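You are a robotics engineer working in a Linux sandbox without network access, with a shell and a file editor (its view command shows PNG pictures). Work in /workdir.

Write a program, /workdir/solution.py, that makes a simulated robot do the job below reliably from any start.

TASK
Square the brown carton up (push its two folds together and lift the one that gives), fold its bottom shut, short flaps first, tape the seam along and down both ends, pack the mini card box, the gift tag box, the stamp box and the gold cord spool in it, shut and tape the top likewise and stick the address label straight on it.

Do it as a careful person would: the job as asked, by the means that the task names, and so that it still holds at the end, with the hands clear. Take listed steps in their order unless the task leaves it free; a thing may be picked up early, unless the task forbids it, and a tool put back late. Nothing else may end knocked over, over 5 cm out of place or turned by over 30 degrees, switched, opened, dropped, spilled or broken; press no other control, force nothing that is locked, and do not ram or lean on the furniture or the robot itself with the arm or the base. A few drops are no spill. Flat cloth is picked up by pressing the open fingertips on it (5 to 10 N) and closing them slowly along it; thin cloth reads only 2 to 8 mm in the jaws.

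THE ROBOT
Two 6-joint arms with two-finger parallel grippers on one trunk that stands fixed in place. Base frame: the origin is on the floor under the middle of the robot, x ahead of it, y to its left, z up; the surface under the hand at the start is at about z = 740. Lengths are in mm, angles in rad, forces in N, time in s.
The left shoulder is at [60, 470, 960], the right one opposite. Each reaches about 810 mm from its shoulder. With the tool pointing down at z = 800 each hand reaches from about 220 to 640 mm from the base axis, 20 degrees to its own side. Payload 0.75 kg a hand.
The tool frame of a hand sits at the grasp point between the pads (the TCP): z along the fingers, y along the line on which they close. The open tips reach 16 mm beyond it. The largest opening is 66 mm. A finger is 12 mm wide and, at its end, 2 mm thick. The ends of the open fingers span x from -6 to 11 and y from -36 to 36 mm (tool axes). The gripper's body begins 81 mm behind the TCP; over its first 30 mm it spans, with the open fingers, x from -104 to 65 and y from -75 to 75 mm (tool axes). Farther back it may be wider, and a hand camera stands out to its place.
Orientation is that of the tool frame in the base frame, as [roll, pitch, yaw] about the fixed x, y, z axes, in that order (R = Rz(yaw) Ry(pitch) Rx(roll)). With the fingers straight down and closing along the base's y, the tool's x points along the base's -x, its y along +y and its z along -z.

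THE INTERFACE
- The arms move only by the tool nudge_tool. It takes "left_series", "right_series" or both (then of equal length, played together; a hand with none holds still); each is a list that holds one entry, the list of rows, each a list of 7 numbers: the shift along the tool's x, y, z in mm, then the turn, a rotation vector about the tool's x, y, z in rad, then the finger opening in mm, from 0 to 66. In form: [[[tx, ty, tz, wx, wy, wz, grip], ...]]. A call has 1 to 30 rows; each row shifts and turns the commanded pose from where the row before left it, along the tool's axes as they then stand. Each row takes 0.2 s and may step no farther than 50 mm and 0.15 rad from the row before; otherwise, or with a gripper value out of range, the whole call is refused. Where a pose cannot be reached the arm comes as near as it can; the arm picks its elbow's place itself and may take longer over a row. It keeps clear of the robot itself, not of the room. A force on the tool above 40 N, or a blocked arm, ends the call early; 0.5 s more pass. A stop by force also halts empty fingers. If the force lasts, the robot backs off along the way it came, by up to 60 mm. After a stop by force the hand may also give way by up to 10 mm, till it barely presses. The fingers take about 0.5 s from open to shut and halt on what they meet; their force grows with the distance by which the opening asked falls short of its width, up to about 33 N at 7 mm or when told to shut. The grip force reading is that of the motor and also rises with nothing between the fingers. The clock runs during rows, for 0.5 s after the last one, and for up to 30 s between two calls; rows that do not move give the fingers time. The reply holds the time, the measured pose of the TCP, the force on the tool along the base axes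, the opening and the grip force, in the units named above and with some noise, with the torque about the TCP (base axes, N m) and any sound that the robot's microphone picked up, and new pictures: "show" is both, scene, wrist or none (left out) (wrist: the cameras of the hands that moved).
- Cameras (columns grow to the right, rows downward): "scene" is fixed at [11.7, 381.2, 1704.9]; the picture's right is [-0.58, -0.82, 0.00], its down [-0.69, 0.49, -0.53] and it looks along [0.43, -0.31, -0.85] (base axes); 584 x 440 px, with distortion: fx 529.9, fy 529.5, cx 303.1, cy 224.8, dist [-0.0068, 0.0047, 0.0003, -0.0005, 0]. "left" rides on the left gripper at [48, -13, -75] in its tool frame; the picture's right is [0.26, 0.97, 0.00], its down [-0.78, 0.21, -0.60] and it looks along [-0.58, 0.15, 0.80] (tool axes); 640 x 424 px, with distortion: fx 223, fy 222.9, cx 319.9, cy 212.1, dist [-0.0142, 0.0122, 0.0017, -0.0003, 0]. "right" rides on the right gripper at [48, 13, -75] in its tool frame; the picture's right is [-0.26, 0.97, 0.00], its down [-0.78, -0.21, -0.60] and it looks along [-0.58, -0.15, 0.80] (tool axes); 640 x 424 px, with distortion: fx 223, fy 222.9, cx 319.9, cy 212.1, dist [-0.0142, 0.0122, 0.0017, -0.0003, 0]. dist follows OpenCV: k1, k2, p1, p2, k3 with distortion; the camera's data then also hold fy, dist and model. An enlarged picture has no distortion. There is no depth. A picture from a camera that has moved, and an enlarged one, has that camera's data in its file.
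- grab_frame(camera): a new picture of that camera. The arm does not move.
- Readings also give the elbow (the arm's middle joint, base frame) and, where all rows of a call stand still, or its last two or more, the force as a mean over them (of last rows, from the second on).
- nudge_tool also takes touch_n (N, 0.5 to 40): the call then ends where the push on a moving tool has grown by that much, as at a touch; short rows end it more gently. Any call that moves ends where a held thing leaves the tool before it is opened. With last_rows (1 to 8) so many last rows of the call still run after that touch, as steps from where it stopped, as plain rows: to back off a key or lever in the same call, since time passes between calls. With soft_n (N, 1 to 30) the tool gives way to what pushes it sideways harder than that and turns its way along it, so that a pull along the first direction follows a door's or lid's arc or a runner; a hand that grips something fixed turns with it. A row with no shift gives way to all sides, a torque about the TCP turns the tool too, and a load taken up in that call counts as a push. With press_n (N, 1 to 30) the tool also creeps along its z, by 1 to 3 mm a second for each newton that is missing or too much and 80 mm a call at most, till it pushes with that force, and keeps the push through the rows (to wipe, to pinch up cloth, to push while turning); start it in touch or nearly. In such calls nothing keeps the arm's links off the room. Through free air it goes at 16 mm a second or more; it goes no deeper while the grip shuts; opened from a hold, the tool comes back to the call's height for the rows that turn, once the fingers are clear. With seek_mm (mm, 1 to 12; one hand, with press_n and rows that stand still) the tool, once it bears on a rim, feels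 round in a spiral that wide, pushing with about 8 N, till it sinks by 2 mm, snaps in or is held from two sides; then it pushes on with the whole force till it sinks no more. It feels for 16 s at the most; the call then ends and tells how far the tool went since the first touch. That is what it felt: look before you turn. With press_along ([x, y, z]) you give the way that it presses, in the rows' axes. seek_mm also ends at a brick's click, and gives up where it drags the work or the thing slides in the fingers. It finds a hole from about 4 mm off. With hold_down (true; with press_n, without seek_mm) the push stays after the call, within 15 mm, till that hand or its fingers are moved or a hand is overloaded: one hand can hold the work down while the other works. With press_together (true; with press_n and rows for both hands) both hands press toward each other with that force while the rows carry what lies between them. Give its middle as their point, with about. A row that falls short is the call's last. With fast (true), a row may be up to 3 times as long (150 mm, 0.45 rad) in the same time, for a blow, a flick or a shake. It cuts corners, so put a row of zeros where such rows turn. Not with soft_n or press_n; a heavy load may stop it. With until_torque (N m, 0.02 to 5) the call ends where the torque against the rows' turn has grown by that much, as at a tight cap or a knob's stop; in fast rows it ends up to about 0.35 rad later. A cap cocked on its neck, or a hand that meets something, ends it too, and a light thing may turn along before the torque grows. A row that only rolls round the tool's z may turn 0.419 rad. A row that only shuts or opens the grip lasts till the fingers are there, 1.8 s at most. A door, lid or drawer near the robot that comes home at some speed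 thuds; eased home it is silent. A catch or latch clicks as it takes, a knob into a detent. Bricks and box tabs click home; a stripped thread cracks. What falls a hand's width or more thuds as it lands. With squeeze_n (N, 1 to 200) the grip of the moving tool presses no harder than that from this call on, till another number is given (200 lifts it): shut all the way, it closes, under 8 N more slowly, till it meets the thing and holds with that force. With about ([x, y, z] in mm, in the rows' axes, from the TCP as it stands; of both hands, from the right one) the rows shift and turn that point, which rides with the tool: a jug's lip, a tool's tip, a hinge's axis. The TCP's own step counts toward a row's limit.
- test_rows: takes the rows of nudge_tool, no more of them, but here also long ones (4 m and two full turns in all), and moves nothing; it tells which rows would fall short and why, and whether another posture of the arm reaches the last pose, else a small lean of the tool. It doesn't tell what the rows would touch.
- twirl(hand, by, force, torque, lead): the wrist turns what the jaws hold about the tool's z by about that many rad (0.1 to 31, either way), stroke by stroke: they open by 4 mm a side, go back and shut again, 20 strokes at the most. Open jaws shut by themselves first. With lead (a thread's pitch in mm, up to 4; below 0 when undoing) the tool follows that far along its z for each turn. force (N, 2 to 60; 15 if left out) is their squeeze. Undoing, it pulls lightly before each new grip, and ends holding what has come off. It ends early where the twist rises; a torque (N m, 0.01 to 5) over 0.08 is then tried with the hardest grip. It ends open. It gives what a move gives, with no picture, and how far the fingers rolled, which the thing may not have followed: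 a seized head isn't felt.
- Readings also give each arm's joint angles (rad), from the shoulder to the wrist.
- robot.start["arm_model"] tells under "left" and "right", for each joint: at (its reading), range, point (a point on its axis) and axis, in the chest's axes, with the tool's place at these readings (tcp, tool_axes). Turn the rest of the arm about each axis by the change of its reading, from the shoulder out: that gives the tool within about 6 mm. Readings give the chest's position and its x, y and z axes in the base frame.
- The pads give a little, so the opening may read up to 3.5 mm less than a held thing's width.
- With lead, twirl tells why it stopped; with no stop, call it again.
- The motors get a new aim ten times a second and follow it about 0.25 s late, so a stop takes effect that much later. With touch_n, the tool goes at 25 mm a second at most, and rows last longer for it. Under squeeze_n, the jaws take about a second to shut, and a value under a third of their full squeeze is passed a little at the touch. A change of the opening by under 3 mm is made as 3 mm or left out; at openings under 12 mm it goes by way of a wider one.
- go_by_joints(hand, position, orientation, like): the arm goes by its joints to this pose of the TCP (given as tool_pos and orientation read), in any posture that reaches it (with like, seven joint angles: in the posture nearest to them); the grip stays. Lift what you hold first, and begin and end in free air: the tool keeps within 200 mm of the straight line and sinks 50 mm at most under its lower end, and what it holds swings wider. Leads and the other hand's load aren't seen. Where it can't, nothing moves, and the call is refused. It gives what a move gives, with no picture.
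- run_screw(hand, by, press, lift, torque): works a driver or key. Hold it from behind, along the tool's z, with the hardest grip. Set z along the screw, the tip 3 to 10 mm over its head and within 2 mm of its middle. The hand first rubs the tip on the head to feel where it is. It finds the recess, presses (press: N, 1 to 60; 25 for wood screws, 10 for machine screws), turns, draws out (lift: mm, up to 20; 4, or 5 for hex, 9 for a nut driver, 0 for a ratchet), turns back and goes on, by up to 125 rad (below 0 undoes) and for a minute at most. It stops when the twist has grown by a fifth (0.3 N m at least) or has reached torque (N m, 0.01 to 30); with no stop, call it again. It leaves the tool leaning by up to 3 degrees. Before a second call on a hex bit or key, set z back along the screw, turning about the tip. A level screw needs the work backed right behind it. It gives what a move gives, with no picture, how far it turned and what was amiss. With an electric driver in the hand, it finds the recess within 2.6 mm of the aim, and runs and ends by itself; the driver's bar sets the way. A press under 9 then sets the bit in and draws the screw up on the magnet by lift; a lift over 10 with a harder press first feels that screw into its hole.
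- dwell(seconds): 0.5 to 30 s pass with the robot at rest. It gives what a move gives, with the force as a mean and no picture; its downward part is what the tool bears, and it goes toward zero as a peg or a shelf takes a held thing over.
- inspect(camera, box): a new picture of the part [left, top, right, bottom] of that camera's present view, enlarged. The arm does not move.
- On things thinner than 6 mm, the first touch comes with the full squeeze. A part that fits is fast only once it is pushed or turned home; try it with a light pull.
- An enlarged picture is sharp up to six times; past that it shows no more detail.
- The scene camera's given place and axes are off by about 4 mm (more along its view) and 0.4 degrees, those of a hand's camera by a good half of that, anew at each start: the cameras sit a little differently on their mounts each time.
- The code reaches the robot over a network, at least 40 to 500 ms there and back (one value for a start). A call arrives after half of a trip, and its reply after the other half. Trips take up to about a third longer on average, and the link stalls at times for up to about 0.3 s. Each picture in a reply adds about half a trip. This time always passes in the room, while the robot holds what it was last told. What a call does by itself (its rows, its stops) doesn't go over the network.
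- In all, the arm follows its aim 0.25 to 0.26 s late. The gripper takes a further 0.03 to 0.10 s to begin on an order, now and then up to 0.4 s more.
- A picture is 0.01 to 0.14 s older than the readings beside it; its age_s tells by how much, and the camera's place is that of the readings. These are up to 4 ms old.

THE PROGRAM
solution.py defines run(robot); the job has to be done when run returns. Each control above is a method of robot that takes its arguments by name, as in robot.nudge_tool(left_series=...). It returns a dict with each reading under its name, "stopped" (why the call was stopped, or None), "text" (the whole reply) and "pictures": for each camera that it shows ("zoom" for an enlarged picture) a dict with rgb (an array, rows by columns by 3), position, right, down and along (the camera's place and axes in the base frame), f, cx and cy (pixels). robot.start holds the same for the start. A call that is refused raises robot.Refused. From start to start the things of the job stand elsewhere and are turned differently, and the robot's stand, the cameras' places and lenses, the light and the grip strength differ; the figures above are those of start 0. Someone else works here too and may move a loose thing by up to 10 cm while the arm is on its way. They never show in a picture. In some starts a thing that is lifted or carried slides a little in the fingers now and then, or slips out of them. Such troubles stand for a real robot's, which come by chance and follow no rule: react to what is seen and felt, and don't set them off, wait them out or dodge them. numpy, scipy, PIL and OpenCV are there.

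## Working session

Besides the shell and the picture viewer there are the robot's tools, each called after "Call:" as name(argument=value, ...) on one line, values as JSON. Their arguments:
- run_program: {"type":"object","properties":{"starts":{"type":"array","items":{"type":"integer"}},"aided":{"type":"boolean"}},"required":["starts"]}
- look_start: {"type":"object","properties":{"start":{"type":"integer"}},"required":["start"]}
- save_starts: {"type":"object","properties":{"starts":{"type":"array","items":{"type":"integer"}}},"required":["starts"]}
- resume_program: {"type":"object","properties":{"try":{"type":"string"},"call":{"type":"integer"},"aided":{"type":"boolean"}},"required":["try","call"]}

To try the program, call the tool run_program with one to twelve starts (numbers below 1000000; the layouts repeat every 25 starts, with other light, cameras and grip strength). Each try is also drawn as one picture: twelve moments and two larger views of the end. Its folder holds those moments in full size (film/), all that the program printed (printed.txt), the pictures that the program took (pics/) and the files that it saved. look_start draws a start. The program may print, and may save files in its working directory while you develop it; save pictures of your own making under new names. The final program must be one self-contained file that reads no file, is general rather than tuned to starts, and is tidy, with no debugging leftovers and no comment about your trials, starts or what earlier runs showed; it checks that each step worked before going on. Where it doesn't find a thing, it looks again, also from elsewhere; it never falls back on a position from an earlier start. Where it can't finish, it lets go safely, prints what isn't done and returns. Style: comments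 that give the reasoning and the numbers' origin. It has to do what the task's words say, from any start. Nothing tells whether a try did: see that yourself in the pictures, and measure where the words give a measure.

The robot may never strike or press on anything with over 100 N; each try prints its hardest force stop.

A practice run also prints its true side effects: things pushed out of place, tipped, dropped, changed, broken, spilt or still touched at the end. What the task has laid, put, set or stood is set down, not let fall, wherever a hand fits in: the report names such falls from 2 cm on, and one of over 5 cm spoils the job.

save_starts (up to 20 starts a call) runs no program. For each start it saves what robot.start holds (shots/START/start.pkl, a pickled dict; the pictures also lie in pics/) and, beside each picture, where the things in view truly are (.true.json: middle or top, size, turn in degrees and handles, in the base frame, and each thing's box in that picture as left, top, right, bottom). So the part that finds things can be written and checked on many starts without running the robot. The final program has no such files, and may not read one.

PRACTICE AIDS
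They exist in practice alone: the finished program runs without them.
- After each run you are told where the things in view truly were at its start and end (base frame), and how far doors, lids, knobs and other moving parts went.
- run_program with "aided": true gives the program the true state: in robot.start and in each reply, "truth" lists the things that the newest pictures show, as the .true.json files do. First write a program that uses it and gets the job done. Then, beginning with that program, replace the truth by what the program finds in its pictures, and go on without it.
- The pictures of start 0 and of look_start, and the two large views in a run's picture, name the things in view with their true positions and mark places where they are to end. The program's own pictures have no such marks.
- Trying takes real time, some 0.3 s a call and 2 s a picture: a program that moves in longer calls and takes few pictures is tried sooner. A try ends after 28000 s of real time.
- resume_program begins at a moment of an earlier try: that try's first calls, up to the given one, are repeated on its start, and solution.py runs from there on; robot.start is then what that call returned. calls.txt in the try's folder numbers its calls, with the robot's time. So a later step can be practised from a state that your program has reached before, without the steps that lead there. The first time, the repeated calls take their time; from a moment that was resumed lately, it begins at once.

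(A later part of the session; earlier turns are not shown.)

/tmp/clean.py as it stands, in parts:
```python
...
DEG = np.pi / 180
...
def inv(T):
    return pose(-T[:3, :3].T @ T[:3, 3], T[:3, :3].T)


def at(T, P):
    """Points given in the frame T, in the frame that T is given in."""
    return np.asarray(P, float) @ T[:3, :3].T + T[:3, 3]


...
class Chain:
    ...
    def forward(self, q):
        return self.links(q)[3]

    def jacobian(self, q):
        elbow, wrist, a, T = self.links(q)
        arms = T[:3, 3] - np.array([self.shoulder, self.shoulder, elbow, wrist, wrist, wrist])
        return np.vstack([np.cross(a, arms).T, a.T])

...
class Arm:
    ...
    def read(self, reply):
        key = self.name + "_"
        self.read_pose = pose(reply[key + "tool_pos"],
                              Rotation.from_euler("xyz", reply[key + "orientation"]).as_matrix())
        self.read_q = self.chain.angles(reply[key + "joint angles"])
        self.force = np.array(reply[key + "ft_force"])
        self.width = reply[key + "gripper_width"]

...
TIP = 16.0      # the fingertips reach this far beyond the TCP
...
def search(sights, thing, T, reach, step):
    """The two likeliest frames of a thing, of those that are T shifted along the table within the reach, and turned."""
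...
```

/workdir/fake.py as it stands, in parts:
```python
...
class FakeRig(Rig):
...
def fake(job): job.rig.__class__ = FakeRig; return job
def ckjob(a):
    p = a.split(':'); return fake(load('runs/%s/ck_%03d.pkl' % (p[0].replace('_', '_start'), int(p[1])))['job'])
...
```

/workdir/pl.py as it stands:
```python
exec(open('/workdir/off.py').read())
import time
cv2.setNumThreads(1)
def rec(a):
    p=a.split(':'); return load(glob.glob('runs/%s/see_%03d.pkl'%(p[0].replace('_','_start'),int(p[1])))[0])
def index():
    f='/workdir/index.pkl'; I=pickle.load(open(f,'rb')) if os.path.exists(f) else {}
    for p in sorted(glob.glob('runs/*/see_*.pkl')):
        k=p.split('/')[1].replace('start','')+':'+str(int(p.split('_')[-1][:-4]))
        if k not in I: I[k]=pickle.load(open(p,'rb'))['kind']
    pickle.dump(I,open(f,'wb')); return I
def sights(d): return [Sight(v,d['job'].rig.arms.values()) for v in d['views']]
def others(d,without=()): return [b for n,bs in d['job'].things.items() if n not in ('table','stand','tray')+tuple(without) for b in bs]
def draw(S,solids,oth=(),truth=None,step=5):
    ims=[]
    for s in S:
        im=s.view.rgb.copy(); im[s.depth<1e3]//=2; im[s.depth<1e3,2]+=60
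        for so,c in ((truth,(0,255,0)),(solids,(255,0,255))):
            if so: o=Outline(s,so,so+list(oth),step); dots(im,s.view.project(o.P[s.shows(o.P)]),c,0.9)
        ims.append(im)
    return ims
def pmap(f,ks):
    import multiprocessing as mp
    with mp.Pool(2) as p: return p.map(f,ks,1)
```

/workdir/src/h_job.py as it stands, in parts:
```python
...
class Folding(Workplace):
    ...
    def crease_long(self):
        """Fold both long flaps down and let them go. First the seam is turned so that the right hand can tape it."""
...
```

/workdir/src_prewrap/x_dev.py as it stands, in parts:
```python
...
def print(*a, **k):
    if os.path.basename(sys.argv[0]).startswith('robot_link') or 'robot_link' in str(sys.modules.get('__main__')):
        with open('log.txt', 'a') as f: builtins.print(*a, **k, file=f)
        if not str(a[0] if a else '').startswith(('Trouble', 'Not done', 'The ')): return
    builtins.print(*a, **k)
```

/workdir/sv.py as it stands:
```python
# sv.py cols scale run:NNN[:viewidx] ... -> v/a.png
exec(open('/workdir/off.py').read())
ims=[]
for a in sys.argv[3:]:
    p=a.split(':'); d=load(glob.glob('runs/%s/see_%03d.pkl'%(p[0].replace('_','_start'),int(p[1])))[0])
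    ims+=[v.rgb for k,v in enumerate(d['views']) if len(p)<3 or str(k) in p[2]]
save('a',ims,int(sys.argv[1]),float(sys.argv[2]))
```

View /workdir/v/a.png

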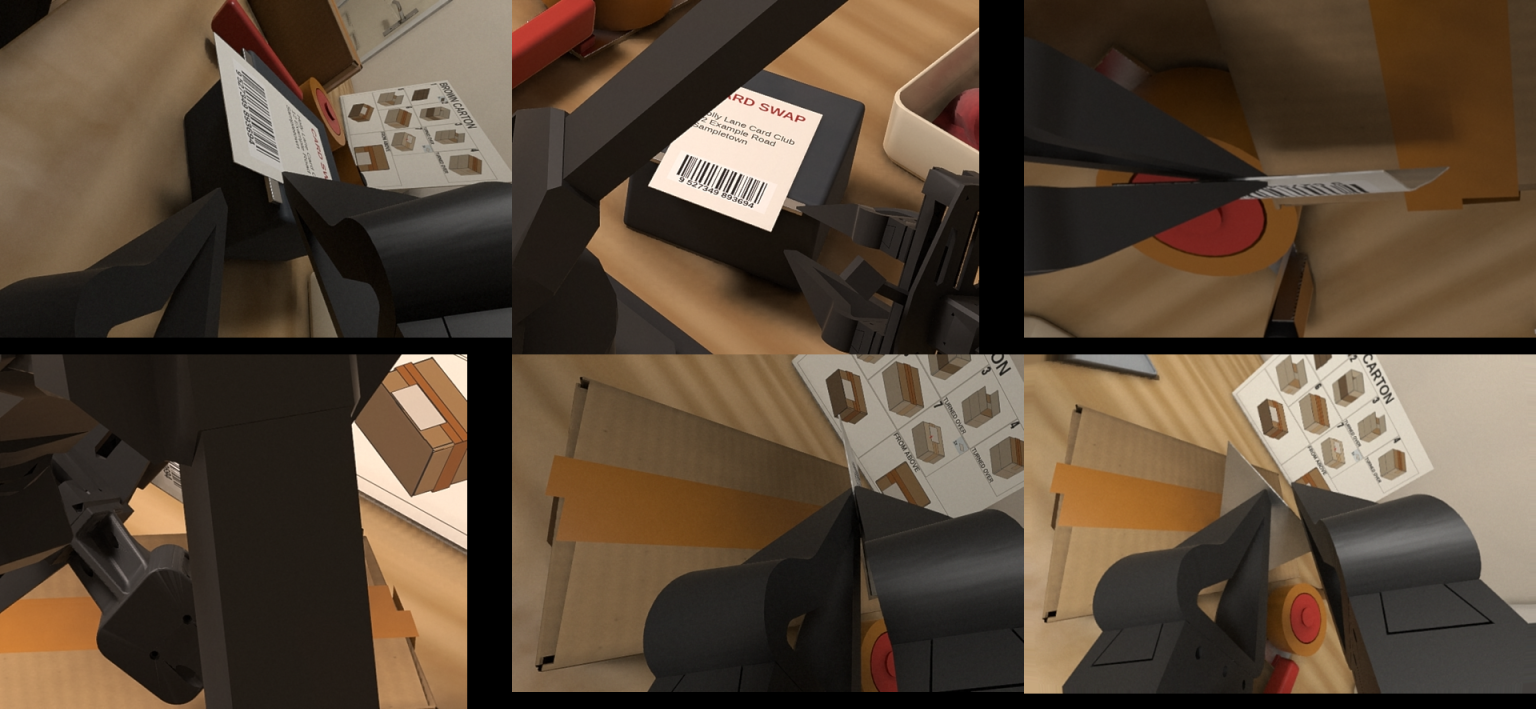

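```bash
cd /workdir; for d in runs/09[5-9]_* runs/10*_start*; do [ -f $d/log.txt ] && grep -q 'held label' $d/log.txt && echo "$(basename $d) $(grep -E 'pick take the label|  label right|  label [0-9]' $d/log.txt | tail -1 | sed 's/.*right//') | $(grep -A1 'lay_label' $d/log.txt | grep 'pick look' | tail -1 | sed 's/.*left//') | $(grep 'held label' $d/log.txt | tail -1) | $(grep 'label at' $d/log.txt | tail -1)"; done | sed 's/  */ /g'
```

```text
101_start201 label 3.30 (15,46,60,1) | 0.05 (120,50,0) | held label 0.96 [-6.6 0.8 0.3 0.2 -0.9 -0.3 -1.8] | label at [ -3.12 -35.56 -0.31] 0.13
101_start203 label 2.13 (15,30,-45,1) | 0.05 (120,50,0) | held label 0.97 [-7. -2.4 1.2 0.3 -3.2 2.2 1.5] | label at [ -4.16 -36.66 -0.28] 0.56
101_start205 label 2.71 (30,30,-45,1) | 0.05 (120,50,0) | held label 0.96 [-8. 5.4 1.5 0.1 -2.5 -0.2 0.6] | label at [ -2.17 -37.48 -0.23] 0.12
101_start206 label 2.32 (22,30,-45,1) | 0.05 (120,50,0) | held label 0.97 [-4.9 -4.4 1.3 0.1 -4.4 0.2 3.2] | label at [ -2.49 -37.62 0.4 ] 0.05
101_start207 label 2.09 (15,30,-45,1) | 0.05 (120,50,0) | held label 0.94 [-5.7 -2.9 3.1 0.9 -2.6 0.3 1.2] | label at [ -2.2 -37.43 -0.13] 0.43
101_start221 label 4.69 (38,46,-66,1) | 0.05 (120,50,0) | held label 0.96 [-2.5 4.4 1.7 0.7 -1.2 -0.2 -0.9] | label at [ 0.92 -36.76 -0.11] 0.34
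102_start211 label 2.20 (15,30,45,1) | 0.05 (120,50,0) | held label 0.97 [ 2.6 2.1 1.2 -0.5 -1. -0.1 -1.2] | label at [ -3.22 -35.85 -0.07] 0.04
102_start212 label 3.22 (38,30,-45,-1) | 0.05 (120,50,0) | held label 0.97 [ 1.3 -0.5 2.5 -0.2 -5.3 0.4 3.1] | label at [ -1.28 -36.96 -0.32] 0.52
103_start215 label 3.07 (30,30,-30,-1) | 0.05 (120,50,0) | held label 0.97 [ 0. -0.4 1.4 -0.3 -5. 0. 2.8] | label at [ -1.86 -38.77 0.12] 0.69
103_start216 label 2.22 (15,30,45,1) | 0.05 (120,50,0) | held label 0.97 [ 1.5 -4.8 2.8 -0.6 -2.3 -0.1 0.1] | label at [ 1.18 -36.51 0.2 ] -0.01
103_start217 label 2.23 (15,30,45,1) | 0.05 (120,50,0) | held label 0.94 [-0.5 5.1 0.2 0.2 -1.4 0.2 -1.1] | label at [ -1.71 -37.23 0.36] -0.54
103_start218 label 2.62 (30,30,-45,-1) | 0.05 (120,50,0) | held label 0.97 [-8.8 1.2 0.5 0.3 -4.7 0.5 3.3] | label at [ -2.91 -37.22 -0.12] 0.28
103_start219 label 2.69 (30,30,-45,-1) | 0.05 (120,50,0) | held label 0.97 [-1.9 -0.7 0.6 0.2 -4.1 1.3 2.7] | label at [ -2.64 -36.91 -0.3 ] 0.17
103_start222 label 2.09 (15,30,-45,1) | 0.05 (120,50,0) | held label 0.96 [-5.9 -3.6 2.1 0.6 -1.9 2.6 1.3] | label at [ -4.5 -37. -0.32] 0.08
103_start223 label 2.26 (15,30,45,1) | 0.05 (120,50,0) | held label 0.95 [ 0.9 4.5 1. -0.1 -1. -0.3 -0.8] | label at [ -1.39 -35.9 -0.25] -0.59
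103_start225 label 3.16 (22,38,52,1) | 0.05 (120,50,0) | held label 0.96 [-1.8 -1.7 0.9 0.1 -0.7 -1.1 -1.9] | label at [ -5.02 -37.27 -0.39] 0.90
104_start226 3.36 (30,38,52,1) | 0.05 (120,50,0) | held label 0.42 [ 24.7 0.1 0.3 -1.9 -0.7 -10.9 -9.7] | 
104_start228 2.13 (15,30,-45,1) | 0.05 (120,50,0) | held label 0.96 [-3.6 -2.6 0.9 0.5 -4.1 0.8 2.5] | label at [ -2.38 -36.36 -0.41] 0.22
104_start229 3.79 (38,38,-52,1) | 0.05 (120,50,0) | held label 0.96 [ 3.7 2.7 3. 0.2 -1.7 -0.5 0.4] | label at [ 1.69 -37.5 -0.36] 0.39
104_start231 2.34 (22,30,-45,1) | 0.05 (120,50,0) | held label 0.97 [-3.2 -1. 1.4 0.3 -3.9 0.8 2.5] | label at [ -1.74 -36.68 -0.46] 0.23
104_start234 2.70 (30,30,-45,-1) | 0.05 (120,50,0) | held label 0.97 [ 0.7 -2.9 2.8 0.1 -3.1 0.5 0.8] | label at [ -2.73 -38.45 -0.24] 0.70
104_start235 2.28 (15,30,45,1) | 0.05 (120,50,0) | held label 0.94 [ 1.3 3.3 0.4 0. -0.6 0.5 -2.2] | label at [ -1.91 -35.76 -0.4 ] 0.81
104_start238 3.11 (30,30,-30,-1) | 0.05 (120,50,0) | held label 0.97 [-7. -4. 3.3 0.3 -4.9 -0.1 3.6] | label at [ -2.37 -38.8 -0.08] 0.82
104_start239 3.33 (30,38,52,1) | 0.05 (120,50,0) | held label 0.92 [ 1.2 -1.2 -0.1 0.5 -3. 0.9 2.2] | label at [ 1.34 -38.96 0.07] -0.94
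```

```bash
cd /workdir; for r in 104_start239 104_start235 104_start229 104_start231; do n=$(grep '== .* lay_label' runs/$r/log.txt | tail -1 | awk '{print $2}'); echo $r $n $(ls runs/$r | grep see_ | sed 's/see_//; s/.pkl//' | awk -v n=$n '$1+0>n' | head -3 | tr '\n' ' '); done; cat src/x_main.py; sed -n 1,80p src/x_dev.py | cut -c1-220
```

```text
104_start239 708 717 719 732
104_start235 683 694 696 708
104_start229 692 701 703 715
104_start231 683 692 694 706
RESUME = []
STOP = None
def run(robot):
    instrument()
    job = restore_any(robot, RESUME) if RESUME else Job(Spy(robot))
    try: job.work()
    except Stop: pass

import re, pickle, os, sys, json, traceback, time as _time
np.set_printoptions(linewidth=200, suppress=True, precision=2)
_dbg = []
def DEBUG(d): _dbg.append(d)
class Spy:
    """Counts calls and keeps the newest truth."""
    def __init__(self, robot, n=0):
        self._r, self.n, self.start, self.Refused, self.truth, self.log = robot, n, robot.start, robot.Refused, {}, []
        self.since = {}; self._take(robot.start)
    def _take(self, r):
        self.last = r
        if 'time_s' in r: self.t = r['time_s']
        if r.get('pictures'):
            self.fresh = {t['name']: t for t in r.get('truth') or []}
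            self.truth.update(self.fresh); self.since.update(self.fresh)
        else: self.since = {}
    def __getattr__(self, name):
        f = getattr(self._r, name)
        def g(**kw):
            r = f(**kw); self.n += 1; self._take(r)
            extra = [l for l in r['text'].split('\n') if not re.fullmatch(r'stops so far: \d+, the hardest at \d+ N', l) and not l.startswith(('left_', 'right_', 'time_s', 'chest', 'left joints', 'right joints'))]
            if name == 'nudge_tool' and extra: print('   [call %d] %s' % (self.n, ' | '.join(extra)[:300]))
            return r
        return g
def dump(obj):
    if isinstance(obj, (Rig, Arm, Chain, View)) or type(obj).__name__ in ('Job', 'Carton', 'Gun'):
        return ('#obj', type(obj).__name__, {k: dump(v) for k, v in obj.__dict__.items() if k not in ('robot', 'left', 'right') and not callable(v)})
    if type(obj).__name__ == 'Held': return ('#held', obj.arm.name) + tuple(obj[1:])
    if isinstance(obj, dict): return {k: dump(v) for k, v in obj.items()}
    if isinstance(obj, (list, tuple)): return type(obj)(dump(v) for v in obj)
    return obj
def undump(d):
    if isinstance(d, tuple) and len(d) == 3 and isinstance(d[0], str) and d[0] == '#obj':
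        o = object.__new__(globals()[d[1]]); o.__dict__.update(undump(d[2]))
        if d[1] == 'Job' and getattr(o, 'held', None): o.held = Held(o.rig.arms[o.held[1]], *o.held[2:])
        if d[1] == 'Carton': o.__dict__.setdefault('taped', (False, bool(o.folds[1, 1] > 1)))
        if d[1] == 'Rig': o.left, o.right = o.arms['left'], o.arms['right']
        return o
    if isinstance(d, dict): return {k: undump(v) for k, v in d.items()}
    if isinstance(d, (list, tuple)): return type(d)(undump(v) for v in d)
    return d

def checkpoint(job, name):
    """Save the state so that a later run can resume here."""
    n = job.rig.robot.n
    pickle.dump(dump(dict(job=job, n=n, truth=job.rig.robot.truth)), open('ck_%s.pkl' % name, 'wb'))
    print('== checkpoint %s at call %d, t=%.1f' % (name, n, job.rig.robot.t))
def restore_any(robot, options):
    def miss(o):
        run, name = o; d = undump(pickle.load(open('/workdir/runs/%s/%s.pkl' % (run, ('ck_%03d' if os.path.exists('/workdir/runs/%s/ck_%03d.pkl' % (run, name)) else 'see_%03d') % name), 'rb')))
        return sum(np.abs(a.read_q - a.chain.angles(robot.start[h + '_joint angles'])).sum() for h, a in d['job'].rig.arms.items())
    return restore(robot, *min(options, key=miss))
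def restore(robot, run, name):
    d = undump(pickle.load(open('/workdir/runs/%s/%s.pkl' % (run, ('ck_%03d' if os.path.exists('/workdir/runs/%s/ck_%03d.pkl' % (run, name)) else 'see_%03d') % name), 'rb'))); d.setdefault('n', name)
    job = d['job']; job.rig.robot = Spy(robot, d['n']); job.rig.robot.truth = d['truth'] | job.rig.robot.truth
    for h, a in job.rig.arms.items():
        was = a.read_q; a.read(robot.start)
        if np.abs(was - a.read_q).max() > 0.01: print('!! resume mismatch', h, was, a.read_q)
    return job
def keep(name, obj): pickle.dump(dump(obj), open(name + '.pkl', 'wb'))
def tell(rig, label='', look=True):
    """Print the carton's true state."""
    if look: rig.look('scene')
    T = rig.robot.fresh; s = label + ' [%d]' % rig.robot.n
    if 'brown carton' in T: c = T['brown carton']; s += ' C %s yaw %s tilt %s' % (c['centre'], c['yaw'], c['tilt'])
    if 'brown carton inside' in T: s += ' in %s' % T['brown carton inside']['top']
    for n, t in sorted(T.items()):
        if 'now' in t and abs(t['now']) > 0.5 and n not in ('brown carton back wall',): s += ' %s=%d' % (''.join(w[0] if w not in ('back',) else 'K' for w in n.split()[2:]), t['now'])
    for h, a in rig.arms.items(): s += ' |%s d%s F%s w%.0f' % (h[0], np.round(a.now[:3, 3] - a.aim[:3, 3]), np.round(a.force), a.width)
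    print(s)
def gun_truth(rig):
    t = rig.robot.fresh.get('red tape gun'); return t and {k: t[k] for k in ('centre', 'yaw', 'tilt', 'handles') if k in t}

import builtins
def print(*a, **k):
    if os.path.basename(sys.argv[0]).startswith('robot_link') or 'robot_link' in str(sys.modules.get('__main__')):
        with open('log.txt', 'a') as f: builtins.print(*a, **k, file=f)
        if not str(a[0] if a else '').startswith(('Trouble', 'Not done', 'The ')): return
    builtins.print(*a, **k)
```

```bash
cd /workdir; python3 sv.py 4 0.6 104_239:719 104_235:696 104_229:703 104_231:694
```

```text
(no output)
```

View /workdir/v/a.png

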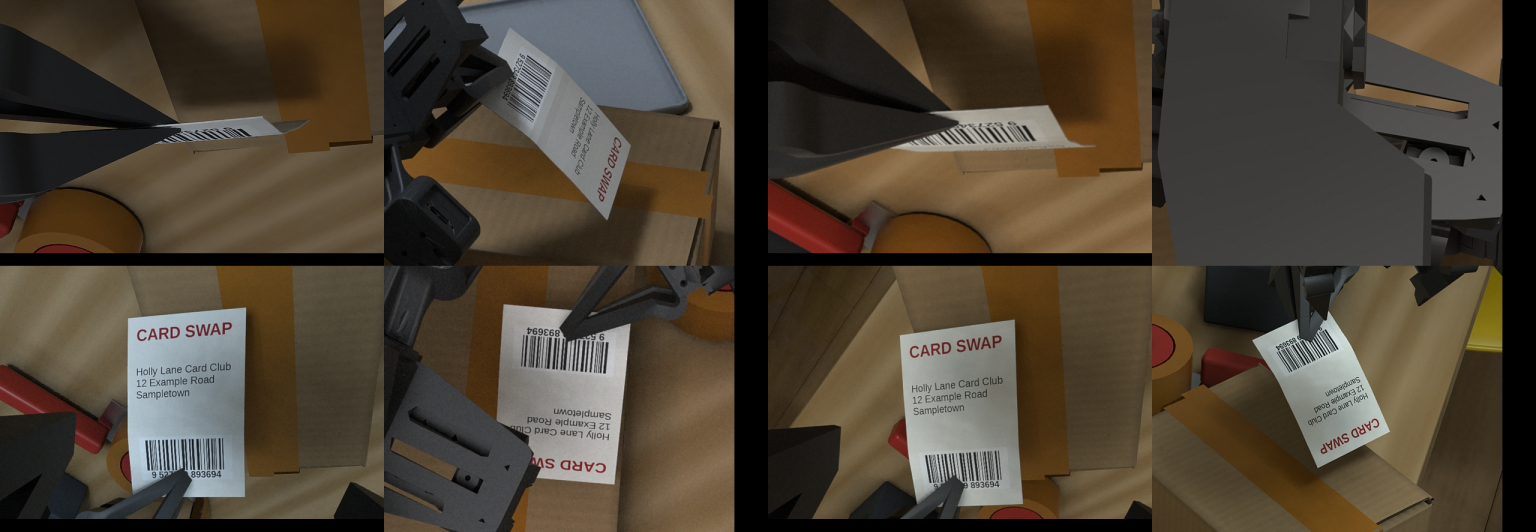

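```bash
cd /workdir; cat > /tmp/q.py <<'EOF'
exec(open('/workdir/fake.py').read())
for a in sys.argv[1:]:
    job=ckjob(a); job.strips=[0,0]
    orig=FakeRig.play; cnt=[0]
    def play(self,joints,**o):
        cnt[0]+=1
        if 'right' in joints and len(joints)==2 and len(joints['right'])>25:
            arm=self.right
            for k in range(0,len(joints['right'])-14,3):
                q=joints['right'][k]; J=arm.chain.jacobian(q).copy(); J[:3]/=1000
                W=np.linalg.inv(J.T)[:3]
                print(cnt[0],k,np.round(q/DEG),np.round(at(arm.chain.forward(q),TIP*Z)),np.round(np.linalg.norm(W,axis=0),1))
        return orig(self,joints,**o)
    FakeRig.play=play
    print(a); job.crease_long(); FakeRig.play=orig
EOF
python3 /tmp/q.py 104_239:546 2>&1 | cut -c1-170 | head -50; sed -n '546,562p' runs/104_start239/calls.txt; grep -n '^== ' runs/104_start239/log.txt | tail -9; ls runs/104_start239/film
```

```text
Traceback (most recent call last):
  File "/tmp/q.py", line 3, in <module>
    job=ckjob(a); job.strips=[0,0]
  File "<string>", line 30, in ckjob
  File "<string>", line 5, in load
FileNotFoundError: [Errno 2] No such file or directory: 'runs/104_start239/ck_546.pkl'
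546 1072.0 s inspect
547 1083.0 s nudge_tool
548 1083.1 s inspect
549 1083.4 s inspect
550 1083.8 s inspect
551 1085.8 s nudge_tool
552 1092.5 s nudge_tool
553 1095.9 s nudge_tool
554 1096.8 s go_by_joints
555 1097.6 s go_by_joints
556 1099.1 s nudge_tool
557 1101.4 s nudge_tool
558 1103.8 s nudge_tool
559 1104.0 s grab_frame
560 1104.3 s grab_frame
561 1104.6 s inspect
562 1111.5 s nudge_tool
287:== 466 pack gold cord spool
293:== 490 fold_short right True
303:== 512 fold_short left False
313:== 531 crease_long 
335:== 566 crease_long 
353:== 603 seal 
404:== 696 take_label 
409:== 708 lay_label 
414:== 726 press_label 
00_0s.png
01_58s.png
02_114s.png
03_166s.png
04_255s.png
05_357s.png
06_445s.png
07_626s.png
08_879s.png
09_1150s.png
10_1277s.png
11_1459s.png
```

```bash
cd /workdir; sed -n '296,395p' runs/104_start234/log.txt | grep -v 'pick look\|  fit \|#0' | sed 's/  */ /g' | cut -c1-150
```

```text
located [653] tape [610 -357] -33 e[3 0 2]
 unmoved carton 0.85 [-0. 0. -0.] 0.15
 shut [-41.04 1.95 1.38] 0.87
carton [667] K[421 -6 793] hd -36 up[0 0 57] skew 92 F0[90,90,90,90] err 6
 pick take up the tape gun right 3.11 (-10,2,60,-15)
 unmoved tape gun 0.86 [ 2. -1. 1.] 0.23
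 pick take up the tape gun right 2.99 (-10,2,45,0)
 held gun 0.85 [ 0.1 -0.9 0.3 -0.1 3.7 -0.4]
 roller [684] [149 12 32] axis [-1 -57 -4] w22 err [1 3 -2 2 4 -1]
 held gun 0.82 [-0.1 -0.5 0.2 -0.4 0.1 0.1]
 roller [688] [145 2 -13] axis [1 -57 -1] w22 err [1 3 -2 1 3 -1]
 lay (125.30,-42) [104. -1. -36.]
 [call 694] heard: rip, snap, rip
 lay (125.30,-42) [ 82. -1. -20.]
 [call 695] heard: snap, rip
 lay (125.30,-5) [78. 0. 17.]
 held gun 0.80 [ 7.9 0.1 -0.5 0. 3. 0.8]
 roller [699] [106 11 16] axis [-1 -57 -3] w22 err [1 3 -1 2 3 -1]
 lay (96,11.80) [99. 0. 11.]
 [call 705] heard: rip
 lay (88,11.80) [100. 1. 9.]
 [call 706] heard: rip, rip
 lay (20,11.80) [27. -1. 9.]
 held gun 0.76 [-2.4 -0. -1.2 0.1 -0.5 -2. ]
 roller [711] [15 0 23] axis [0 -57 0] w22 err [2 3 -1 3 4 -1]
 pick hold the carton left 0.30 z[-0.29 -0.68 -0.67] y[-0.56 0.69 -0.46]
 lay (26,11.80) [30. 1. 13.]
 [call 717] heard: rip, rip
 lay (-40,11.80) [-36. -1. 12.]
 [call 718] heard: rip, rip
 lay (-110,11.80) [-111. -2. 3.]
 held gun 0.76 [ 2. 1.1 1. 0.5 0.3 -0.1]
 roller [722] [-142 1 -4] axis [-1 -57 -1] w22 err [7 1 -1 6 2 0]
 lay (-125.30,-25) [-111. -1. -14.]
 [call 726] heard: snap, rip
 lay (-125.30,-25) [-96. -2. 7.]
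 lay (-125.30,-43) [-95. 1. -2.]
Trouble: the tape did not run off in one piece.
 ['seal', 'tape', 'lay']
 seek 0.54
 seek 0.54
carton [733] K[423 -6 793] hd -36 up[0 0 57] skew 95 F0[89,82,87,74] err 26 TRUE K[418 -6 792] hd -36 up[0 0 57] skew 92 F0[93,90,90,90] F1[?,90,90,?]
 [call 734] heard: snap
carton [745] K[421 -7 793] hd -36 up[0 0 57] skew 92 F0[87,89,72,69] err 32 TRUE K[418 -6 792] hd -36 up[0 0 57] skew 92 F0[93,90,90,90] F1[?,?,90,?]
== 745 seal 
located [749] tape [618 -357] -31 e[4 1 2]
 unmoved carton 0.61 [ 0. -0. 0.] 0.20
 shut [-42. -0.05 2.02] 0.64
carton [763] K[423 -9 793] hd -36 up[0 0 57] skew 93 F0[90,90,90,90] err 6
 pick take up the tape gun right 3.13 (-10,2,60,-15)
 unmoved tape gun 0.86 [ 2. -1. 1.] 0.29
 pick take up the tape gun right 3.03 (-10,2,45,0)
 #2 short 3 ball[ 56 13 -81] at[ 527 -374 872] strain 0.0[ 2 33 104 -98 -63 -3]
 held gun 0.84 [ 0.8 -0.8 -1.7 -0.2 1.6 -0.2]
 roller [779] [149 8 31] axis [0 -57 -3] w22 err [2 3 -2 2 3 -1]
 held gun 0.81 [ 0.6 -0.5 -0.1 -0.4 -0.3 -0.2]
 roller [783] [143 0 -13] axis [1 -57 -1] w22 err [1 3 -2 1 3 -1]
 lay (125.30,-42) [103. -1. -33.]
 [call 789] heard: rip
 lay (125.30,-42) [ 81. -1. -18.]
 [call 790] heard: rip
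 lay (125.30,-5) [78. -1. 18.]
 held gun 0.82 [ 6.3 0.4 -0.6 0.1 3.4 1.1]
 roller [794] [107 13 18] axis [-1 -57 -4] w22 err [2 3 -1 2 3 0]
 lay (96,11.80) [96. -1. 11.]
 [call 797] heard: rip
 lay (88,11.80) [98. 0. 9.]
 [call 798] heard: rip, rip
 lay (20,11.80) [28. -3. 9.]
 held gun 0.73 [ 2.5 -1.8 -0.7 -0.4 -0.7 -1.9]
 roller [803] [13 -2 16] axis [1 -57 1] w22 err [0 3 -5 1 4 -4]
 pick hold the carton left 0.31 z[-0.29 -0.68 -0.67] y[-0.56 0.69 -0.46]
 lay (26,11.80) [27. -3. 9.]
 [call 810] heard: rip
 lay (-40,11.80) [-39. -4. 8.]
 [call 811] heard: rip, rip
 lay (-110,11.80) [-112. -5. 4.]
 held gun 0.72 [-1.9 2.2 0.6 0.8 -1.1 0.3]
 roller [815] [-147 -2 -1] axis [-1 -57 -1] w22 err [6 1 -2 7 1 0]
 lay (-125.30,-25) [-113. -2. -16.]
 [call 820] heard: rip
 lay (-125.30,-25) [-97. -1. 5.]
 [call 821] heard: rip
 lay (-125.30,-43) [-96. 1. -3.]
 [call 822] heard: snap, rip
 [call 823] heard: snap
carton [836] K[422 -9 793] hd -36 up[0 0 57] skew 92 F0[90,90,90,90] err 5
 tape left 10 11 10 10 10 11 11 11 10 11 10 10 10 9 8 7 7 7 - - -
 tape right - - - - 7 7 8 7 8 8 8 8 8 8 9 - - - 7 7 8
```

```bash
cd /workdir; python3 - <<'EOF'
import glob,re
for d in sorted(glob.glob('runs/09[0-9]_*')+glob.glob('runs/08[7-9]_*')+glob.glob('runs/10*_start*')):
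    try: L=open(d+'/log.txt').read().split('\n')
    except: continue
    o=[]
    for l in L:
        m=re.search(r'located \[\d+\] tape\s+(\[[^]]*\]) (-?\d+)',l)
        if m: o.append(m[1]+m[2])
        if 'left the tool' in l and '[call' in l: o.append('SLIP'+('R' if 'right' in l else 'L')+re.search(r'row (\d+)',l)[1])
    if any('SLIP' in x for x in o) or d.startswith('runs/104'): print(d[5:],' '.join(o))
EOF
python3 /tmp/q.py 104_239:531 2>&1 | cut -c1-170 | head -40; sed -n '313,352p' runs/104_start239/log.txt | grep -v 'pick look\|  fit ' | sed 's/  */ /g' | cut -c1-190
```

```text
089_start108 [551 -303]-9 [551 -303]-9 SLIPL4 [553 -307]-9 [555 -310]-10
101_start203 [664 -306]11 [663 -307]11 SLIPL4 [667 -309]10
101_start205 [623 -377]-8 [624 -376]-8 [635 -372]-5 SLIPR5
101_start207 [636 -252]6 [635 -252]6 [637 -249]8 SLIPR9 [639 -265]-1 [641 -272]-2
102_start212 [588 -390]-4 [588 -388]-4 [591 -395]-5 SLIPR4
104_start226 [560 -269]0 [558 -270]0 [564 -269]1
104_start228 [665 -305]11 [664 -305]11 [670 -314]10
104_start229 [558 -217]3 [557 -216]3 [565 -215]5
104_start231 [654 -222]-3 [653 -222]-3 [663 -225]-4
104_start234 [617 -322]-6 [616 -323]-6 SLIPL4 [618 -327]-7 SLIPR23 [610 -357]-33 [618 -357]-31
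104_start235 [669 -391]0 [669 -391]0 [675 -387]3
104_start238 [602 -233]-5 [602 -232]-5 [608 -231]-4
104_start239 [620 -443]-5 [620 -444]-5 [624 -448]-5
104_239:531
   plan [1] 12.00
   plan [3] 12.00
   plan [1] 12.00
   plan [3] 0.59 (right,(0,0,1))
   unmoved carton 1.00 [0. 0. 0.] 0.00
   pick look left 0.02 (112,46,0)
   pick look right 0.08 (-112,46,0)
   fit 0 1.00
   plan [2, np.int64(3)] 2.74 (right,(z[ 0.68  0.48 -0.56] y[ 0.53 -0.84 -0.08],0,-40)) (left,(z[-0.2  -0.02 -0.98] y[-0.98  0.1   0.19],-32))
9 0 [ 29. -10. 103.  14.  71. -44.] [ 350. -249. 1054.] [3.3 3.3 4.6 1.  3.3 3.4]
9 3 [ 34.  -9. 108.  -1.  66. -45.] [ 358. -269. 1017.] [3.3 3.3 4.4 1.  3.4 3.5]
9 6 [ 39.  -9. 113. -16.  61. -45.] [ 367. -283.  994.] [3.3 3.3 4.3 1.1 3.4 3.7]
9 9 [ 44.  -9. 118. -31.  55. -45.] [ 377. -286.  982.] [3.4 3.4 4.1 1.4 3.4 4. ]
9 12 [ 49.  -8. 124. -46.  50. -45.] [ 383. -275.  976.] [3.5 3.5 4.  2.2 3.4 4.4]
   unmoved carton 1.00 [0. 0. 0.] 0.00
11 0 [  64.    6.  138. -123.   28.  -31.] [ 318. -131.  892.] [3.8 4.1 3.7 8.4 3.  7.8]
11 3 [  64.    6.  138. -123.   28.  -31.] [ 318. -131.  892.] [3.8 4.1 3.7 8.4 3.  7.8]
11 6 [  64.    6.  138. -123.   28.  -31.] [ 318. -131.  892.] [3.8 4.1 3.7 8.4 3.  7.8]
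11 9 [  64.    6.  138. -123.   28.  -31.] [ 318. -131.  892.] [3.8 4.1 3.7 8.4 3.  7.8]
11 12 [  64.    6.  138. -123.   28.  -31.] [ 318. -131.  892.] [3.8 4.1 3.7 8.4 3.  7.8]
11 15 [  64.    6.  138. -123.   28.  -31.] [ 318. -131.  892.] [3.8 4.1 3.7 8.4 3.  7.8]
11 18 [  63.    6.  137. -121.   27.  -34.] [ 323. -124.  897.] [3.7 4.  3.7 8.5 2.9 8. ]
11 21 [  63.    6.  134. -118.   26.  -37.] [ 330. -113.  904.] [3.5 3.9 3.8 8.6 2.7 8.3]
11 24 [  63.    7.  131. -115.   25.  -41.] [ 338. -102.  909.] [3.4 3.8 3.8 8.7 2.6 8.5]
11 27 [  62.   10.  127. -113.   24.  -44.] [347. -89. 910.] [3.2 3.6 3.9 8.7 2.5 8.6]
11 30 [  62.   12.  125. -112.   24.  -45.] [354. -78. 904.] [3.1 3.6 4.  8.7 2.4 8.6]
11 33 [  62.   15.  122. -113.   23.  -44.] [359. -69. 895.] [3.  3.5 4.  8.6 2.3 8.5]
11 36 [  62.   18.  120. -114.   23.  -44.] [365. -62. 885.] [2.9 3.5 4.1 8.5 2.3 8.4]
11 39 [  61.   20.  119. -116.   23.  -41.] [368. -57. 871.] [2.8 3.4 4.1 8.3 2.2 8.2]
11 42 [  61.   23.  118. -118.   24.  -39.] [371. -53. 856.] [2.8 3.4 4.1 8.1 2.2 7.9]
11 45 [  61.   25.  117. -121.   24.  -36.] [372. -51. 842.] [2.7 3.4 4.1 7.8 2.3 7.6]
11 48 [  61.   27.  118. -122.   24.  -35.] [369. -55. 826.] [2.8 3.4 4.1 7.8 2.3 7.5]
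11 51 [  61.   29.  118. -123.   24.  -33.] [366. -59. 811.] [2.8 3.4 4.1 7.8 2.3 7.5]
   plan [np.int64(1)] 0.42 (left,(z[-0.23 -0.65 -0.72] y[-0.96  0.03  0.28],0,0))
   unmoved carton 1.00 [0. 0. 0.] 0.00
   pick look left 0.14 (112,46,0)
   pick look right 0.13 (-112,46,0)
   fit 0 1.00
== 531 crease_long 
 plan [1] 12.00
 plan [3] 12.00
 plan [1] 12.00
 plan [3] 0.59 (right,(0,0,1))
 unmoved carton 0.78 [-0. 0. 0.] 0.06
carton [546] K[422 -52 793] hd -36 up[0 0 57] skew 92 F0[93,-22,54,-25] err 2
 plan [2, np.int64(3)] 3.06 (left,(z[ 0.06 0.05 -1. ] y[0.36 0.93 0.07],-32)) (right,(z[ 0.24 0.71 -0.66] y[-0.97 0.16 -0.18],0,-10))
 unmoved carton 0.85 [-0. -1. 0.] 0.10
 [call 553] stopped in row 14 (right hand): the force on the tool passed its limit at 40 N (the readings are from after the stop); the commanded pose is now the measured one
A move ended early: stopped in row 14 (right hand): the force on the tool passed its limit at 40 N (the readings are from after the stop); the commanded pose is now the measured one.
Trouble: a move did not run through.
 ['crease_long', 'bend', 'move', 'ran']
 seek 0.84
carton [561] K[453 -20 794] hd -16 up[0 0 57] skew 92 F0[77,-23,66,5] err 24 TRUE K[453 -19 792] hd -16 up[0 0 57] skew 92 F0[93,-22,65,5] F1[?,90,90,90]
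carton [566] K[453 -20 794] hd -16 up[0 0 57] skew 92 F0[94,-21,66,5] err 3
== 566 crease_long 
 plan [1] 0.22 (left,(0,-10,1))
 plan [3] 1.26 (left,(-20,40,1))
 plan [1] 12.00
 plan [3] 0.28 (right,(0,10,1))
 unmoved carton 0.83 [-1. 0. -0.] 0.13
carton [581] K[423 -10 794] hd -34 up[0 0 57] skew 92 F0[93,-21,65,5] err 4
 plan [2, np.int64(3)] 3.59 (right,(z[ 0.62 0.29 -0.73] y[-0.39 -0.69 -0.61],0,-40)) (left,(z[-0.25 -0.03 -0.97] y[-0.92 0.31 0.23],-32))
 unmoved carton 0.82 [-0. -0. -0.] 0.17
 plan [np.int64(1)] 0.43 (left,(z[-0.22 -0.64 -0.73] y[-0.96 0. 0.29],0,0))
 unmoved carton 0.83 [ 0. 0. -0.] 0.15
carton [603] K[423 -10 794] hd -34 up[0 0 57] skew 93 F0[85,52,88,54] err 14 TRUE K[424 -8 792] hd -34 up[0 0 57] skew 92 F0[93,51,89,53] F1[?,?,90,90]
```

```bash
cd /workdir; sed -n '628,650p' runs/104_start234/calls.txt | tr '\n' ';'; echo; python3 sv.py 3 0.8 104_234:642; grep -h 'plan \[[02], np' runs/09[5-9]_*/log.txt runs/10*/log.txt | grep -o 'right,(z[^)]*)' | grep -o ',-[0-9]*)$' | sort | uniq -c; python3 - <<'EOF'
exec(open('/workdir/pl.py').read())
d=rec('104_234:642'); j=d['job']; print(j.held, j.rig.right.width, d['truth'].get('red tape gun'))
EOF
```

```text
628 1194.8 s nudge_tool;629 1196.0 s nudge_tool;630 1197.2 s nudge_tool;631 1198.7 s nudge_tool;632 1199.9 s nudge_tool;633 1202.0 s nudge_tool;634 1207.7 s nudge_tool;635 1208.6 s go_by_joints;636 1209.4 s go_by_joints;637 1210.8 s nudge_tool;638 1213.1 s nudge_tool;639 1215.5 s nudge_tool;640 1215.6 s grab_frame;641 1215.9 s inspect;642 1216.2 s inspect;643 1222.7 s nudge_tool;644 1227.4 s go_by_joints;645 1230.3 s nudge_tool;646 1232.4 s nudge_tool;647 1232.5 s inspect;648 1232.8 s inspect;649 1233.1 s inspect;650 1237.0 s nudge_tool;
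      1 ,-10)
     24 ,-40)
None 14.0 {'name': 'red tape gun', 'centre': [517.0, -239.0, 769.0], 'size': [307.0, 125.0, 58.0], 'yaw': -33.0, 'tilt': 0, 'foot_top_z': [740.0, 798.0], 'handles': [[429.0, -203.0, 769.0]]}
```

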